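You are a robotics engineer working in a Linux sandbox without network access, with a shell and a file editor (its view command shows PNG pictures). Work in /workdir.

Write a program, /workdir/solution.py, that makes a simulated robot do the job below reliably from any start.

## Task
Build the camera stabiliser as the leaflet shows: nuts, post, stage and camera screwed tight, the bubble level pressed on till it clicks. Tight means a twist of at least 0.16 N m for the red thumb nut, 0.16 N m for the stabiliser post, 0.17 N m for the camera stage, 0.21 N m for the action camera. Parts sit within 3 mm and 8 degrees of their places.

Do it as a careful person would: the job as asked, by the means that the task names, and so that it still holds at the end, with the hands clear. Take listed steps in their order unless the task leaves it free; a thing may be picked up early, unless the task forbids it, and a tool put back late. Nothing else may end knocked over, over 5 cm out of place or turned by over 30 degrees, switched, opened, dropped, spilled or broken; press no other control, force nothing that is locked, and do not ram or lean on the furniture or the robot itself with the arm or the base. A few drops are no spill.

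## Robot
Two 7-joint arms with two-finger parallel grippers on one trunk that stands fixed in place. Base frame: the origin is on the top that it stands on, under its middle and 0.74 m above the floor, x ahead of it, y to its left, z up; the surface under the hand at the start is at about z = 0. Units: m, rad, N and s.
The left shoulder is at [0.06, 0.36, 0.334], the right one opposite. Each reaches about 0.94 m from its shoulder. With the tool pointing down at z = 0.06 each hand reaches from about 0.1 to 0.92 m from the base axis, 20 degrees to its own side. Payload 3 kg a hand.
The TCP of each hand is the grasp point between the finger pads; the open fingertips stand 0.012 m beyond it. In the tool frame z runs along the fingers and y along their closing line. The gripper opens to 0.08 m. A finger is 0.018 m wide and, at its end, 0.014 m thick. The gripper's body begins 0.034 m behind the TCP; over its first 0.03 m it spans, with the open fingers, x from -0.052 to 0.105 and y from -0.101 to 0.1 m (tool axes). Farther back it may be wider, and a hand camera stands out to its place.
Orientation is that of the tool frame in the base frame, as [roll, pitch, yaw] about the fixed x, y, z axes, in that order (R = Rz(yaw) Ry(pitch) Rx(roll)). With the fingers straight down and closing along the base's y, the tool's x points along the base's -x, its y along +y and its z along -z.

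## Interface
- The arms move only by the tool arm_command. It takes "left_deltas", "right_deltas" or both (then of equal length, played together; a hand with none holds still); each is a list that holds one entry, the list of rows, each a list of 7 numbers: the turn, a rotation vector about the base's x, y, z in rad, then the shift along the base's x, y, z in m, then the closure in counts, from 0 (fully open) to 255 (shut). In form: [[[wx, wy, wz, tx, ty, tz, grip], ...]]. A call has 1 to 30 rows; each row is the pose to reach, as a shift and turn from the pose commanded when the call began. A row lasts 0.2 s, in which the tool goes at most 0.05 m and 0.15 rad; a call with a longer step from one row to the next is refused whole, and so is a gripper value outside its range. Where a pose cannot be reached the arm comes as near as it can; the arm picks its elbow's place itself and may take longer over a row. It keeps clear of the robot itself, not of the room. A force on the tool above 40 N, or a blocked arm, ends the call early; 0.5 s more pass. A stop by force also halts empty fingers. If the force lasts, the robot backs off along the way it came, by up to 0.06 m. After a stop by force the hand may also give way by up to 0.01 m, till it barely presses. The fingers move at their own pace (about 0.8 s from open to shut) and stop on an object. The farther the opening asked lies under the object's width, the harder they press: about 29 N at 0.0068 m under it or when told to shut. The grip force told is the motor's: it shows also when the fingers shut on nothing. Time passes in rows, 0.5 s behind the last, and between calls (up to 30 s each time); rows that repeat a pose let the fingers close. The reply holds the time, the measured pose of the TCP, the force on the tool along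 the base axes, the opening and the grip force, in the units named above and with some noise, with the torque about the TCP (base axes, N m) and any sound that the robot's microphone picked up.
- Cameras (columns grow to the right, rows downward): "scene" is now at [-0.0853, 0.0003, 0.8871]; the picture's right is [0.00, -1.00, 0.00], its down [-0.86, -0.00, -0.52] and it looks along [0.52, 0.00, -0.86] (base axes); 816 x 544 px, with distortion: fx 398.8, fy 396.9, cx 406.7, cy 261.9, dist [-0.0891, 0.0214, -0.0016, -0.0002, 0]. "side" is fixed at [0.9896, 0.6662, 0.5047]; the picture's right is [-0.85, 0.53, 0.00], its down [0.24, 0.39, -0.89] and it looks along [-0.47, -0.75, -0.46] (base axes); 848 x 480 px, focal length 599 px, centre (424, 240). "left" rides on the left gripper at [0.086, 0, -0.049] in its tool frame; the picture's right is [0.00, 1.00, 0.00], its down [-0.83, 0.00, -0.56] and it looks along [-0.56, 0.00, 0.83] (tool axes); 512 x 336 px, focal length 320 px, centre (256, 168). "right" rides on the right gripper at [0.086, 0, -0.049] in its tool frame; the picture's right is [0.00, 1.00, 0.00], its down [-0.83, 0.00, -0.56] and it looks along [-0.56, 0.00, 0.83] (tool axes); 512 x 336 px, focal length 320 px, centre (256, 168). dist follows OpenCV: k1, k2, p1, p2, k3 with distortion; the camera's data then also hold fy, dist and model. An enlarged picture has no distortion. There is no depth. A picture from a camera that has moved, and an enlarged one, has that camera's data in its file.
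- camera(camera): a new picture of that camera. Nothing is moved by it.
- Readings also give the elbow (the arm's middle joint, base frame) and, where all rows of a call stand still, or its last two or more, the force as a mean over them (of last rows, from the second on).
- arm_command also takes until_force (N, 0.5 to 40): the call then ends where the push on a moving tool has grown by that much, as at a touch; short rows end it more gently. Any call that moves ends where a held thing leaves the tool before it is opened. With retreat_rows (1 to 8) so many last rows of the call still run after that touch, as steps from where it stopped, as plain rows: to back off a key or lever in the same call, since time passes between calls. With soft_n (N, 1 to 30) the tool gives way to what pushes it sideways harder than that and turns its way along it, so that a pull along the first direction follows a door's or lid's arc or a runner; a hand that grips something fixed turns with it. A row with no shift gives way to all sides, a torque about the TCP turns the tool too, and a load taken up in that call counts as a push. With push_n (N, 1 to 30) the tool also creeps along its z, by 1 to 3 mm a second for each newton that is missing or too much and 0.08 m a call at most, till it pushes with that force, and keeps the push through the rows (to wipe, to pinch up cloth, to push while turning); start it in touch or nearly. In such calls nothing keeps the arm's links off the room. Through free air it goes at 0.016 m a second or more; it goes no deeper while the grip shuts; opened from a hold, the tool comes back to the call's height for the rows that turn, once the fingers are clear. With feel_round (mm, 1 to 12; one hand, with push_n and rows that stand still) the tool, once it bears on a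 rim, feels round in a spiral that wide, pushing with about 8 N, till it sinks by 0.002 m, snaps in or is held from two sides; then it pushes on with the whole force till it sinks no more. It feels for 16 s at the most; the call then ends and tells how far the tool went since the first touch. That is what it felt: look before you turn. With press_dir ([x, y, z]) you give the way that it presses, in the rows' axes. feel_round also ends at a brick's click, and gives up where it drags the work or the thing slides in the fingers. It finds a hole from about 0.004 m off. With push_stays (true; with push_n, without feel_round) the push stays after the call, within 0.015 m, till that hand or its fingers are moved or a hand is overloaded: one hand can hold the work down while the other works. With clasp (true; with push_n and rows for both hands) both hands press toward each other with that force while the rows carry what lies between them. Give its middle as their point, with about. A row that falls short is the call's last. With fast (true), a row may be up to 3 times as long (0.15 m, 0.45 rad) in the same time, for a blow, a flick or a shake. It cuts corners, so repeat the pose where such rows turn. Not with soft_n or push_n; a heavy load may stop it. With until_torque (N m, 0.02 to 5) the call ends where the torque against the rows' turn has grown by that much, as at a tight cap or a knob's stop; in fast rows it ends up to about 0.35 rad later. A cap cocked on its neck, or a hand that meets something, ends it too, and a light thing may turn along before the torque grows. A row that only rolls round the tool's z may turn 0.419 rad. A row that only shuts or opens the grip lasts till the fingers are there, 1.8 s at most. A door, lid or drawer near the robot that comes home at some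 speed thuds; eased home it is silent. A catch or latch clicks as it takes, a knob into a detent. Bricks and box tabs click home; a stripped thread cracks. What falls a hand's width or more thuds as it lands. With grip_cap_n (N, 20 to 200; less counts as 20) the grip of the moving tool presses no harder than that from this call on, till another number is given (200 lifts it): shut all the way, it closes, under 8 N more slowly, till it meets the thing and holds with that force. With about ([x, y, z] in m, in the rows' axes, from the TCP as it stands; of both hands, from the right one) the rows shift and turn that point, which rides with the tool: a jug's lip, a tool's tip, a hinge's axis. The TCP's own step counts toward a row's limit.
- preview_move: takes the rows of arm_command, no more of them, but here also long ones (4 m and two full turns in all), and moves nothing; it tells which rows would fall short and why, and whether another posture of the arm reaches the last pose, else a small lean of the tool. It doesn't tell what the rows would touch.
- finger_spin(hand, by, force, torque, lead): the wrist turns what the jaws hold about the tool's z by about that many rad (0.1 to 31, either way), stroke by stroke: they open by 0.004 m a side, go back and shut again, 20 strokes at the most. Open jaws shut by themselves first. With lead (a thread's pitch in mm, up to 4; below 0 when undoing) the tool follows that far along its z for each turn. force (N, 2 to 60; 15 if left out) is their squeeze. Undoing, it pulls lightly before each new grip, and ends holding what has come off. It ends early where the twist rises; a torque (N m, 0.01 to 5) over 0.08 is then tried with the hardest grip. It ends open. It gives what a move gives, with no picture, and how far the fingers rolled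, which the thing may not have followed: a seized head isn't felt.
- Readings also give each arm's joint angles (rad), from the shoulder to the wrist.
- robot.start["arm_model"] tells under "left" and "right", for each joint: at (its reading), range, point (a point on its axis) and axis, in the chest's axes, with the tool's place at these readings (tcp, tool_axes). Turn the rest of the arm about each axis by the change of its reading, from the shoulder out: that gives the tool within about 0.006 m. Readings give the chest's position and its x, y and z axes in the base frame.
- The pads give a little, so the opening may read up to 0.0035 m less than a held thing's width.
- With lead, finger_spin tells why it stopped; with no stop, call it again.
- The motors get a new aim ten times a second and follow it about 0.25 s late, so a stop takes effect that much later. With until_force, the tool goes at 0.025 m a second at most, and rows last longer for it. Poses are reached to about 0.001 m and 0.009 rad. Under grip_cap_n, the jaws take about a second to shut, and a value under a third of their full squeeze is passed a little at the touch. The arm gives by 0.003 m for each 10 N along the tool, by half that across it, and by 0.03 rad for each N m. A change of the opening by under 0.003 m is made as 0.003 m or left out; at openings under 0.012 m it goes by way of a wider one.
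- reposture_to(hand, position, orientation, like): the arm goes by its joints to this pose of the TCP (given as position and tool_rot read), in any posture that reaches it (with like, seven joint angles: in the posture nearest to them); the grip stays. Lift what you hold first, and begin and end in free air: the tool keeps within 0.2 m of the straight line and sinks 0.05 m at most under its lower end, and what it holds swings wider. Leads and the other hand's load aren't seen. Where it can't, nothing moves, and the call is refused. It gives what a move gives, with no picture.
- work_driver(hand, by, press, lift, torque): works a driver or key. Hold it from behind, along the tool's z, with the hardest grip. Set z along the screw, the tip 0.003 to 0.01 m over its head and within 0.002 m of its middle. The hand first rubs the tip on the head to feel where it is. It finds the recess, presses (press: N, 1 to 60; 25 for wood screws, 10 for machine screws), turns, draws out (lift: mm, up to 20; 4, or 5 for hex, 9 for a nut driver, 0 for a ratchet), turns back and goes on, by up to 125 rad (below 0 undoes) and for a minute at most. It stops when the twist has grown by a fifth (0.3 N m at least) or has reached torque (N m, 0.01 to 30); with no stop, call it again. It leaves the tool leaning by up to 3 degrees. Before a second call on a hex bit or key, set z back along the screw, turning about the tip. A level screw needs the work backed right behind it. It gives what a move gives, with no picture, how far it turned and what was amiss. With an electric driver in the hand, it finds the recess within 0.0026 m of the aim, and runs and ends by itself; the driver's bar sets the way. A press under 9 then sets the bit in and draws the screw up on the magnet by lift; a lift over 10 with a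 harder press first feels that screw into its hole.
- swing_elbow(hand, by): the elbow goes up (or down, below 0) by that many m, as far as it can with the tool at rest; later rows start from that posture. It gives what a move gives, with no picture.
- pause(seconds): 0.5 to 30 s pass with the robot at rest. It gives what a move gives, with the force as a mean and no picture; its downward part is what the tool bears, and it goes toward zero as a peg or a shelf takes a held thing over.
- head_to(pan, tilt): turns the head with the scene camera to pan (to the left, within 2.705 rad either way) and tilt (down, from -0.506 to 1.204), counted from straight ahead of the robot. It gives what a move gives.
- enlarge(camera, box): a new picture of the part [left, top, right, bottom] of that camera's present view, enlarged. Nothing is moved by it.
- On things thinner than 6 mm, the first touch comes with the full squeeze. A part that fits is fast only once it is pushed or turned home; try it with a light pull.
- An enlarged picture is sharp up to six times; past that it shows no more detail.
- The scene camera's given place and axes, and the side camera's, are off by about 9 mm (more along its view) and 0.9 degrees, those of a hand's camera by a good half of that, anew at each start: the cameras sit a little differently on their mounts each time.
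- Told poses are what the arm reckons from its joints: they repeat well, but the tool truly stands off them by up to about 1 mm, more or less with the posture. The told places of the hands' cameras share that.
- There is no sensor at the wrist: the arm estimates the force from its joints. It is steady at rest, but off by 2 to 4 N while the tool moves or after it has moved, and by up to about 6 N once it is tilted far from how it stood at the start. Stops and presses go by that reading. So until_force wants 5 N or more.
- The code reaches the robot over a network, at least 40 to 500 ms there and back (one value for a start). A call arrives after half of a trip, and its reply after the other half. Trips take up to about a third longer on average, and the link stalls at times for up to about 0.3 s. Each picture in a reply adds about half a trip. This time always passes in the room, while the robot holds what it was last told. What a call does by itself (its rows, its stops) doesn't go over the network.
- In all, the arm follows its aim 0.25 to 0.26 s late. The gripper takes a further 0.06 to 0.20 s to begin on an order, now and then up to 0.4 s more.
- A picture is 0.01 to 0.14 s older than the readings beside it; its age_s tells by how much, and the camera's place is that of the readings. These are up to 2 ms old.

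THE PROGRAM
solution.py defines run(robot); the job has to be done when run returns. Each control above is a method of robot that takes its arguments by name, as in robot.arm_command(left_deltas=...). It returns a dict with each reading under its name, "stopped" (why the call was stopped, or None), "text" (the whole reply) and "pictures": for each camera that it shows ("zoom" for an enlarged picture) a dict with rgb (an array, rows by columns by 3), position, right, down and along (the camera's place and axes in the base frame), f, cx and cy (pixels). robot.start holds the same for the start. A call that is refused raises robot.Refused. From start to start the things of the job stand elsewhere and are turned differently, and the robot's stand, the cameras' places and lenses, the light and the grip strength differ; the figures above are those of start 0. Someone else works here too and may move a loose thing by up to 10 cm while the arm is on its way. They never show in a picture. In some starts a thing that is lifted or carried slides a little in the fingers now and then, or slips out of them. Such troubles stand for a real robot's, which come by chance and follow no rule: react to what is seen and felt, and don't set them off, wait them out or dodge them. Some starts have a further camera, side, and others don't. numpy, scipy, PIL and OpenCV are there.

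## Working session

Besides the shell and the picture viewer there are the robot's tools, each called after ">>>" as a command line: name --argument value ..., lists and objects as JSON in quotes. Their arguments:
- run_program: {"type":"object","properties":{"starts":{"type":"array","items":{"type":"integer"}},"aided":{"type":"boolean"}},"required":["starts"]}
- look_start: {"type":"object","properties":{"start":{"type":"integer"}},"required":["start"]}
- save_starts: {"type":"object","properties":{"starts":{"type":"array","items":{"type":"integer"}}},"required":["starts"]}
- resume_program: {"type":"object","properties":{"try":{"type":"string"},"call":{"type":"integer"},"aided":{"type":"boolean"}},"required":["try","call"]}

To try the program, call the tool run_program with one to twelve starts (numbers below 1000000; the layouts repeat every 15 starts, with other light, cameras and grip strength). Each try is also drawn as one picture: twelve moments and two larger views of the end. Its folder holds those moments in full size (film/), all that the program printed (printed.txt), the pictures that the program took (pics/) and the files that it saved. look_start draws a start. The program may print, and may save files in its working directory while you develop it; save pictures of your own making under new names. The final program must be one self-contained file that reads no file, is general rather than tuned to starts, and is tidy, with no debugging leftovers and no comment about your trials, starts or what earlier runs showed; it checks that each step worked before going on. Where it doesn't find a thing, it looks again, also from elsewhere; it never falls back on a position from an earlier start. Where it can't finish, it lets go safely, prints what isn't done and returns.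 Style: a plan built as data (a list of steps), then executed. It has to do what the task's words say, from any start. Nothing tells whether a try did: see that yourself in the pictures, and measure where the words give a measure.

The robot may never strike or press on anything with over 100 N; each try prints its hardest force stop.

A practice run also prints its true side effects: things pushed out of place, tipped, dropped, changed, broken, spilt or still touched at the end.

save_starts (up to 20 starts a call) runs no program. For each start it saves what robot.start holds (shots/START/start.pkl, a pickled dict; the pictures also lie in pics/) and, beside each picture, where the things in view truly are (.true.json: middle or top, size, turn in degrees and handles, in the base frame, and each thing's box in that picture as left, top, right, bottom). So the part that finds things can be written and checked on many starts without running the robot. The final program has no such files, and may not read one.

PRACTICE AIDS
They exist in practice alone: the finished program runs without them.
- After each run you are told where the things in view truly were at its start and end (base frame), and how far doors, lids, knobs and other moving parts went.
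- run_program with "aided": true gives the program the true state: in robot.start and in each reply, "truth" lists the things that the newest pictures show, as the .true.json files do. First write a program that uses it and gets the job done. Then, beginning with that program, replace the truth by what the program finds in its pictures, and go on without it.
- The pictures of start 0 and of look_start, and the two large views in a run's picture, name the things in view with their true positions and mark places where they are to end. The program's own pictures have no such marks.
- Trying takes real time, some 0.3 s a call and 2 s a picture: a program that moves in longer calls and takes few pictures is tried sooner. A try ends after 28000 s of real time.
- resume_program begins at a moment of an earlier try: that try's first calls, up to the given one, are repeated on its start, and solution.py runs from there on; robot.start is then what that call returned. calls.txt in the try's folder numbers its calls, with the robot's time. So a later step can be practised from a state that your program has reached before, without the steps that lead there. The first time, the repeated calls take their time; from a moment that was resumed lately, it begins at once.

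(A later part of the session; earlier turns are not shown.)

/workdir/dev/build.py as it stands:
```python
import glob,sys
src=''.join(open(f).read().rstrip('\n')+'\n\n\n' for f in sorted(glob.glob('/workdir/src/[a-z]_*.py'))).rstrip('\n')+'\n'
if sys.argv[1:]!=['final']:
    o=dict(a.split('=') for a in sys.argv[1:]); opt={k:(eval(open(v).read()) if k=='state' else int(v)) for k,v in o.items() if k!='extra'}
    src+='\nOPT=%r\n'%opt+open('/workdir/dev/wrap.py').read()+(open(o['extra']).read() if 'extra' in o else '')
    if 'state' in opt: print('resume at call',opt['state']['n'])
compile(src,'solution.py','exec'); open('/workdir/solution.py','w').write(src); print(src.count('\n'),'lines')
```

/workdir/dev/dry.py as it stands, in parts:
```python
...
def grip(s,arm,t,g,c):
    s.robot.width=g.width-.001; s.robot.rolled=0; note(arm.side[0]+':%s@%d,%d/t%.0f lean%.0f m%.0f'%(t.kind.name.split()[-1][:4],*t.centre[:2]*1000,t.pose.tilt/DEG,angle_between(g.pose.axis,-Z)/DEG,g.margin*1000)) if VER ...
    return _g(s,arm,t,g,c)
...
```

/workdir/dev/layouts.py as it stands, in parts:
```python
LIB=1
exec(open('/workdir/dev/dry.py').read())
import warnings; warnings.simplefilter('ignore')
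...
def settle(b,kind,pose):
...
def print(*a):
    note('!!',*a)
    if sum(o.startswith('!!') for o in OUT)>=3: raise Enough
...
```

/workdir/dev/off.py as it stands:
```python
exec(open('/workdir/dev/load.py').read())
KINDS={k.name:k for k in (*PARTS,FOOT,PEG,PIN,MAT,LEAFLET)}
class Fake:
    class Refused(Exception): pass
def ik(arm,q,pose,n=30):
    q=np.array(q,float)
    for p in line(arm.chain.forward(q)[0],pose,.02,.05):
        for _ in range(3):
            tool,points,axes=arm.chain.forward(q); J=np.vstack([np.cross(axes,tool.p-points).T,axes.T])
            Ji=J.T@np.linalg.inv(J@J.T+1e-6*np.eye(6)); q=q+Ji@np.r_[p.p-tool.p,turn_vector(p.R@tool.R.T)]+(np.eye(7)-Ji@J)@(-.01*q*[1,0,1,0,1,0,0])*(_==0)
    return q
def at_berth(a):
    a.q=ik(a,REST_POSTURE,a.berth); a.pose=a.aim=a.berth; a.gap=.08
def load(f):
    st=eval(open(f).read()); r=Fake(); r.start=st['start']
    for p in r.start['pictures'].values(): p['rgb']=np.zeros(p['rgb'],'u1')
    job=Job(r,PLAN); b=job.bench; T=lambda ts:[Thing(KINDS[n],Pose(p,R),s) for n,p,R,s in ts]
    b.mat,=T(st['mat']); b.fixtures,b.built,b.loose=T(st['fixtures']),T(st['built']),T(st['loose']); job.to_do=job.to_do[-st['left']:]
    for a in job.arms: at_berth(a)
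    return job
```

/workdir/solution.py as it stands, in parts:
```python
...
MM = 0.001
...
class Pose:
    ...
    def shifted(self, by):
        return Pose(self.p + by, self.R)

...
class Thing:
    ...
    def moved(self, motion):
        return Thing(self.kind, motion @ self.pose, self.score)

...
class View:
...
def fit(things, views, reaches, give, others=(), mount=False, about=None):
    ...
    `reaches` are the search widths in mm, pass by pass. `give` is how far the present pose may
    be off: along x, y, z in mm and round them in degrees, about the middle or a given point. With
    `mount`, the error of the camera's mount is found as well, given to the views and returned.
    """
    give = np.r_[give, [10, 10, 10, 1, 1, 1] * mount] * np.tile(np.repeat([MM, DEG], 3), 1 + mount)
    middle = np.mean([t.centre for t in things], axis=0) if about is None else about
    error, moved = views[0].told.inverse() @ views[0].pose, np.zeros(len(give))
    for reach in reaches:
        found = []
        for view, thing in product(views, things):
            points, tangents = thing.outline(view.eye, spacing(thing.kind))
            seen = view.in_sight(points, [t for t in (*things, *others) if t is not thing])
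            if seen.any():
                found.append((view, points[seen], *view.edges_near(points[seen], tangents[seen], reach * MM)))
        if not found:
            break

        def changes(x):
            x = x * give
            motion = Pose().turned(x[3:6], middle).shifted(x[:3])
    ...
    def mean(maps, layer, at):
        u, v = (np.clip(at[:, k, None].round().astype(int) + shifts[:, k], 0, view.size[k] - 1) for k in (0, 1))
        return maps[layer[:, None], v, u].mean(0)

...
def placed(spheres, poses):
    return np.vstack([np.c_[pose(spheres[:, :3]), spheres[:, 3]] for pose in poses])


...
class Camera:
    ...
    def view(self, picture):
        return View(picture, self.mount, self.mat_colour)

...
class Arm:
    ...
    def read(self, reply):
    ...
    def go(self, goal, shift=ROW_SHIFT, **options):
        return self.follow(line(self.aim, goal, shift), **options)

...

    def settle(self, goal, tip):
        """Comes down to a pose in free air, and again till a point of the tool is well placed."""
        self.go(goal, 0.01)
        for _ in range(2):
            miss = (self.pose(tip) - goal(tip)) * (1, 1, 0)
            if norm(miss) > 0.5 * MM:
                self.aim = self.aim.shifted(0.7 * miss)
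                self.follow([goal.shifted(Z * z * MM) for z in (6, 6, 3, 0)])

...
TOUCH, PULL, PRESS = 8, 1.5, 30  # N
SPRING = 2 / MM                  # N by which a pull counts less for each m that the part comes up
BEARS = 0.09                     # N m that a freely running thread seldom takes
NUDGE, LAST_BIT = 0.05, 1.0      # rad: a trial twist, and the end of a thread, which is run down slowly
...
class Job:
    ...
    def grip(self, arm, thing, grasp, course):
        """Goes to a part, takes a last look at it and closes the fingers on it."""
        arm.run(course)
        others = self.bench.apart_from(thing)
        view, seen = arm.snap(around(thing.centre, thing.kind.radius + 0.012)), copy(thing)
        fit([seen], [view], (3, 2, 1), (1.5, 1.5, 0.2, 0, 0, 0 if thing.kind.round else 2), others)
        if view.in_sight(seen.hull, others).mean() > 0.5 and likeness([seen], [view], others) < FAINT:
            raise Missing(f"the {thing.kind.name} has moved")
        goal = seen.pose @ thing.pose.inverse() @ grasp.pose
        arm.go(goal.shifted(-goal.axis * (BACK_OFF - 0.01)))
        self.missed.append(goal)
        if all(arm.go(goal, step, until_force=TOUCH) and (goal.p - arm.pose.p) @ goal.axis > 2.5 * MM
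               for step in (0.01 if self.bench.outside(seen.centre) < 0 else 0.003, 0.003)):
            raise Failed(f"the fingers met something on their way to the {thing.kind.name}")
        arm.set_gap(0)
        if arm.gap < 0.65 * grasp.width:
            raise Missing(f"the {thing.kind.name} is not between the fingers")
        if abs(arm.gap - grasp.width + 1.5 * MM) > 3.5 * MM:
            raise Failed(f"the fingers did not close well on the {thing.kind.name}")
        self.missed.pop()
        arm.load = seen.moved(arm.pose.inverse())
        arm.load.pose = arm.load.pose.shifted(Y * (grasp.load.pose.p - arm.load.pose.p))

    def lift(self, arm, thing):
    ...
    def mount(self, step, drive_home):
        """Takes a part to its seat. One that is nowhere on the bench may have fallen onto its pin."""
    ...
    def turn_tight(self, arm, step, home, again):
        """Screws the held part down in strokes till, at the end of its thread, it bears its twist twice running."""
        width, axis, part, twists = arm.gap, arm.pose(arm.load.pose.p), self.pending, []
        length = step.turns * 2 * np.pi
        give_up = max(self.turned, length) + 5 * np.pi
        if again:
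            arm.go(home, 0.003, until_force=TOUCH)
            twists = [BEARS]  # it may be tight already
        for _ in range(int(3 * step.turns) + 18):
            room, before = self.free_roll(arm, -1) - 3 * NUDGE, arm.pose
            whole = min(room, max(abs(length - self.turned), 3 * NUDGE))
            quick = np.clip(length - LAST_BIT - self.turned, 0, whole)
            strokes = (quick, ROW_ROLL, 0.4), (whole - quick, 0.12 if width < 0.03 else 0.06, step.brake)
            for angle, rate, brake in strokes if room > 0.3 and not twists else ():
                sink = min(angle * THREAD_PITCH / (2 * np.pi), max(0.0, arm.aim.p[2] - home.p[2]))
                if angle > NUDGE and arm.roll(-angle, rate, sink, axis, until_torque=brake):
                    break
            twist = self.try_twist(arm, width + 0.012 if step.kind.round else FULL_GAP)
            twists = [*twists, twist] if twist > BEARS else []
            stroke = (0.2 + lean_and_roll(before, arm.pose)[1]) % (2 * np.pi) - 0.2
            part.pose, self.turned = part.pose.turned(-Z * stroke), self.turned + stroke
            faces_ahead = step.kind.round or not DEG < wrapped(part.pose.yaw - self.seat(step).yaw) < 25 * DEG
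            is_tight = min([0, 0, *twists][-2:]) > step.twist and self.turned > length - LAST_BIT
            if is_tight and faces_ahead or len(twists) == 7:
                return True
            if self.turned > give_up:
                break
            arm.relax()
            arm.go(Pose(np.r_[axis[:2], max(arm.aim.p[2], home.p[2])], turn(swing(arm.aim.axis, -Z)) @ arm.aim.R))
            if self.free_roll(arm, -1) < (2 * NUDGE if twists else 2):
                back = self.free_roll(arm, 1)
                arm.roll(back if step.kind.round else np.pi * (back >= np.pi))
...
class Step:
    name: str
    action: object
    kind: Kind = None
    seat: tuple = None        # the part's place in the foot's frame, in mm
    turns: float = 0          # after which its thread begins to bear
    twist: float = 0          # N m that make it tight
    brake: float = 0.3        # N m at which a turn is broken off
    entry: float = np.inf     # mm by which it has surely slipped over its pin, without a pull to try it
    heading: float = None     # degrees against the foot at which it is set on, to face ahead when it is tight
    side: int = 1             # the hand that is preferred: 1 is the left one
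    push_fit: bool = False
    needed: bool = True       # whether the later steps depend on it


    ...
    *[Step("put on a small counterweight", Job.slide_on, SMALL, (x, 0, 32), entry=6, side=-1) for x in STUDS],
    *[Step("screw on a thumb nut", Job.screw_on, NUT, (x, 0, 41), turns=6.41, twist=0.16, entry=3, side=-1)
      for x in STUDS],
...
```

```bash
cd /workdir; cat > tmp/e35.py <<'EOF'
import sys
sys.path.insert(0,'/workdir/dev'); from ed import ed
ed('d_arm', '''    def settle(self, goal, tip):
        """Comes down to a pose in free air, and again till a point of the tool is well placed."""
        self.go(goal, 0.01)
''','''    def settle(self, goal, tip, most_force):
        """Comes down to a pose in free air, and again till a point of the tool is well placed."""
        if self.go(goal, 0.01, until_force=most_force):
            return
''')
ed('f_job','''arm.load.pose.p)
            arm.clicked, self.turned''','''arm.load.pose.p, 2 * TOUCH)
            arm.clicked, self.turned''',
'''        found = []
        for slid in (0, 4 * MM, 8 * MM):
            part = arm.load.moved(view.tool.shifted(-Z * slid))
''','''        found, held = [], arm.load.moved(view.tool)
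        if arm.gap < PINCHED * min(grip.width for grip in held.kind.grips) * MM:  # caught by the pin on its top
            held.pose = held.pose.shifted(-Z * max(0.0, held.top - view.tool.p[2]))
        for slid in (0, 4 * MM, 8 * MM):
            part = held.moved(Pose(-Z * slid))
''',
'''arm.gap < 0.65 * grasp.width''','''arm.gap < PINCHED * grasp.width''',
'''SPRING = 2 / MM   ''','''PINCHED = 0.65                   # of a grip's width: fingers that close farther hold something else
SPRING = 2 / MM   ''',
'''range(int(3 * step.turns) + 18)''','''range(int(3 * step.turns) + 22)''',
'''            is_tight = min([0, 0, *twists][-2:]) > step.twist and self.turned > length - LAST_BIT
            if is_tight and faces_ahead or len(twists) == 7:''',
'''            is_tight = min([0, 0, *twists][-2:]) > step.twist + step.spare and self.turned > length - LAST_BIT
            if is_tight and faces_ahead or len(twists) == 10:''',
'''    brake: float = 0.3 ''','''    spare: float = 0.02       # N m more that have to be read, for the reading is unsteady
    brake: float = 0.3 ''',
'''turns=6.41, twist=0.16, entry=3, side=-1)''','''turns=6.41, twist=0.16, spare=0.07, entry=3, side=-1)''')
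EOF
python tmp/e35.py; python dev/build.py wall=7500; sed -i 's/-0.3\*(a.tgap/-0.3*(a.tgap/' dev/dry.py; (python dev/dry.py runs/029_start87/state02.txt 2>&1 | tail -3) & python dev/layouts.py "[203]" 2>&1 | tail -3; wait; awk 'length>122 {print FILENAME": "FNR": "length}' src/*.py; python -m pyflakes solution.py 2>&1 | head -5
```

```text
2360 lines
203 ok 3 | left 0 cpu 39
029_start87 -> 551,-266/t0 -> 551,-266/t0 -> 556,-301/t0 -> 559,-319/t0 l:hand@304,121/t80 lean10 m10 -> 426,-232/t90 r:hand@426,-232/t90 lean30 m18 [handle yaw -15 tool [ 0.2  0.8 -0.5]] l:stag@369,255/t0 lean0 m4 l:came@604,152/t92 lean2 m18 -> 594,290/t90 l:came@594,290/t90 lean24 m18 -> 594,290/t0 l:leve@584,45/t0 lean30 m4 -> 561,307/t0 | left 0 elbow 0.52 0.31 cpu 44
python3.13: No module named pyflakes
```

```bash
cd /workdir; head -c 600 runs/032_start125/calls.txt; cat > tmp/e36.py <<'EOF'
import sys
sys.path.insert(0,'/workdir/dev'); from ed import ed
ed('f_job','''or len(twists) == 10:
''','''or len(twists) == 10:
                print(f"The {step.kind.name} bears a twist of {np.mean(twists[-2:]):.2f} N m.")
''','''        self.mount(step, self.push_to_click)
''','''        self.mount(step, self.push_to_click)
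        if any(arm.clicked for arm in self.arms):
            print(f"The {step.kind.name} has clicked home.")
''')
EOF
python tmp/e36.py; python dev/build.py final; cat > tmp/unused.py <<'EOF'
import ast,re,collections
s=open('/workdir/solution.py').read(); t=ast.parse(s)
words=collections.Counter(re.findall(r'[A-Za-z_]\w*',s))
for n in ast.walk(t):
    if isinstance(n,(ast.FunctionDef,ast.ClassDef)) and words[n.name]<2 and not n.name.startswith('__'): print('unused def',n.name)
    if isinstance(n,ast.Name) and isinstance(n.ctx,ast.Store) and words[n.id]<2: print('unused name',n.id,n.lineno)
    if isinstance(n,ast.alias) and words[(n.asname or n.name)]<2: print('unused import',n.name)
    if isinstance(n,ast.Attribute) and isinstance(n.ctx,ast.Store) and words[n.attr]<2: print('unused attr',n.attr)
    if isinstance(n,ast.FunctionDef):
        loads={m.id for m in ast.walk(n) if isinstance(m,ast.Name) and isinstance(m.ctx,ast.Load)}
        for m in ast.walk(n):
            if isinstance(m,ast.Name) and isinstance(m.ctx,ast.Store) and m.id not in loads and m.id!='_': print('local unused',n.name,m.id)
EOF
python tmp/unused.py; grep -n -i "open(\|truth\|start[0-9]\|trial\|run 0\|TODO\|debug\|pickle\|imwrite" solution.py; grep -n "#" solution.py | cut -c1-170
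```

```text
1 1.3 s arm_command
2 3.1 s reposture_to
3 4.8 s arm_command
4 7.9 s reposture_to
5 9.2 s head_to
6 9.4 s camera
7 9.9 s enlarge
8 10.9 s enlarge
9 11.4 s enlarge
10 46.3 s arm_command
11 46.5 s enlarge
12 50.2 s arm_command
13 50.5 s enlarge
14 53.2 s arm_command
15 53.5 s enlarge
16 56.3 s arm_command
17 56.6 s enlarge
18 60.3 s arm_command
19 60.7 s enlarge
20 63.2 s arm_command
21 63.5 s enlarge
22 66.0 s arm_command
23 66.3 s enlarge
24 69.3 s arm_command
25 73.6 s reposture_to
26 77.8 s arm_command
27 78.1 s enlarge
28 82.2 s arm_command
29 82.5 s enlarge
30 85.2 s arm_command
31 85.5 s 2238 lines
1023:    def into_the_open(self):
1035:        start = self.into_the_open()
1199:            self.follow(Course(self).into_the_open().rows)
1340:NUDGE, LAST_BIT = 0.05, 1.0      # rad: a trial twist, and the end of a thread, which is run down slowly
43:# ---------------------------------------------------------------------------- geometry
231:# ---------------------------------------------------------------------------- the things
239:    tilt: tuple = (0, 1)      # tilts of the tool against the part's axis at which it can be mounted
240:    floor: float = 1.2        # how far over the part's base the fingertips stay
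248:    rests: tuple = (Z,)       # its directions that can point up where it lies
253:    ready: tuple = (Z,)       # those rests from which it can be taken and mounted
254:    halfway: tuple = None     # the others on which it may be laid on its way there; by default all
255:    steady: float = 30        # degrees from which it falls back onto its base
256:    droop: float = 0          # degrees by which its weight tips it on its pin
404:# ---------------------------------------------------------------------------- vision
407:COLOURS = {  # hue, saturation and value, each rising, level and falling, with the mat as reference
424:FAINT, PLAUSIBLE, CLEAR, SURE = 0.11, 0.18, 0.38, 0.48  # scores of likeness
425:HAIR, CLOSE, WIDE = 1.2 * MM, 4 * MM, 18 * MM  # margins to obstacles
532:        light = profile[best[0][:, None], best[1][:, None] + np.arange(5)] ** 4  # a lens blurs light, not tones
880:# ---------------------------------------------------------------------------- the robot
1092:        self.aim, self.closure = self.pose, 0.0  # what was last commanded
1093:        self.load = None                         # the held part, in the tool's frame
1223:# ---------------------------------------------------------------------------- taking and laying down
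1226:# How far a grip may lie from the pads' middle, in mm: toward their tips, and toward their lower edge.
1235:    load: Thing               # the part in the tool's frame
1332:# ---------------------------------------------------------------------------- the job
1336:TOUCH, PULL, PRESS = 8, 1.5, 30  # N
1337:PINCHED = 0.65                   # of a grip's width: fingers that close farther hold something else
1338:SPRING = 2 / MM                  # N by which a pull counts less for each m that the part comes up
1339:BEARS = 0.09                     # N m that a freely running thread seldom takes
1340:NUDGE, LAST_BIT = 0.05, 1.0      # rad: a trial twist, and the end of a thread, which is run down slowly
1579:        self.missed = []     # the poses of grasps that did not work
1580:        self.pending = None  # the part that is on its pin but not yet known to be home
1581:        self.turned = 0.0    # how far that part has been screwed on
1583:    # ---- places
1611:    # ---- taking and laying down
1693:        if arm.gap < PINCHED * min(grip.width for grip in held.kind.grips) * MM:  # caught by the pin on its top
1803:    # ---- mounting
2042:            twists = [BEARS]  # it may be tight already
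2074:    # ---- the steps
2150:    # ---- carrying out the plan
2176:            except Exception as trouble:  # whatever went wrong, nothing may stay in the hands
2201:    seat: tuple = None        # the part's place in the foot's frame, in mm
2202:    turns: float = 0          # after which its thread begins to bear
2203:    twist: float = 0          # N m that make it tight
2204:    spare: float = 0.02       # N m more that have to be read, for the reading is unsteady
2205:    brake: float = 0.3        # N m at which a turn is broken off
2206:    entry: float = np.inf     # mm by which it has surely slipped over its pin, without a pull to try it
2207:    heading: float = None     # degrees against the foot at which it is set on, to face ahead when it is tight
2208:    side: int = 1             # the hand that is preferred: 1 is the left one
2210:    needed: bool = True       # whether the later steps depend on it
```

```bash
cd /workdir; sed -i 's/# rad: a trial twist, and/# rad: a twist to test with, and/' src/f_job.py; python dev/build.py final; rm -rf tmp/src_033; cp -r src tmp/src_033; cp solution.py tmp/final_033.py; tail -32 solution.py; ls runs | grep -E "start(129|131|15[01][0-9])$"
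```

```text
2238 lines
    heading: float = None     # degrees against the foot at which it is set on, to face ahead when it is tight
    side: int = 1             # the hand that is preferred: 1 is the left one
    push_fit: bool = False
    needed: bool = True       # whether the later steps depend on it


STUDS = (STUD_SPACING, -STUD_SPACING)
PLAN = [
    Step("look round", Job.look_round),
    Step("tune the hand cameras", Job.tune_cameras),
    *[Step("put on a large counterweight", Job.slide_on, LARGE, (x, 0, z), entry=6, side=-1)
      for z in (12, 22) for x in STUDS],
    *[Step("put on a small counterweight", Job.slide_on, SMALL, (x, 0, 32), entry=6, side=-1) for x in STUDS],
    *[Step("screw on a thumb nut", Job.screw_on, NUT, (x, 0, 41), turns=6.41, twist=0.16, spare=0.07, entry=3, side=-1)
      for x in STUDS],
    Step("make room round the foot", Job.make_room, needed=False),
    Step("screw on the post", Job.screw_on, POST, (0, 0, 12), turns=3.96, twist=0.16, brake=0.22),
    Step("put on the bearing ring", Job.slide_on, RING, (0, 0, 128), entry=16),
    Step("put on the handle", Job.slide_on, HANDLE, (0, 0, 136), entry=16),
    Step("point the handle ahead", Job.point_handle, needed=False),
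    Step("put on the collar", Job.slide_on, COLLAR, (0, 0, 156), entry=16),
    Step("screw on the stage", Job.screw_on, STAGE, (0, 0, 167.5), turns=2.96, twist=0.17),
    Step("screw on the camera", Job.screw_on, CAMERA, (0, 0, 189.5), turns=2.96, twist=0.21, heading=-4),
    Step("press on the bubble level", Job.press_on, LEVEL, (0, 0, 233.5), entry=3, push_fit=True),
    Step("point the handle ahead again", Job.point_handle, needed=False),
    Step("take the hands away", Job.finish),
]


def run(robot):
    not_done = Job(robot, PLAN).carry_out()
    print("Not done: " + ", ".join(step.name for step in not_done) if not_done else "The stabiliser is built.")
```

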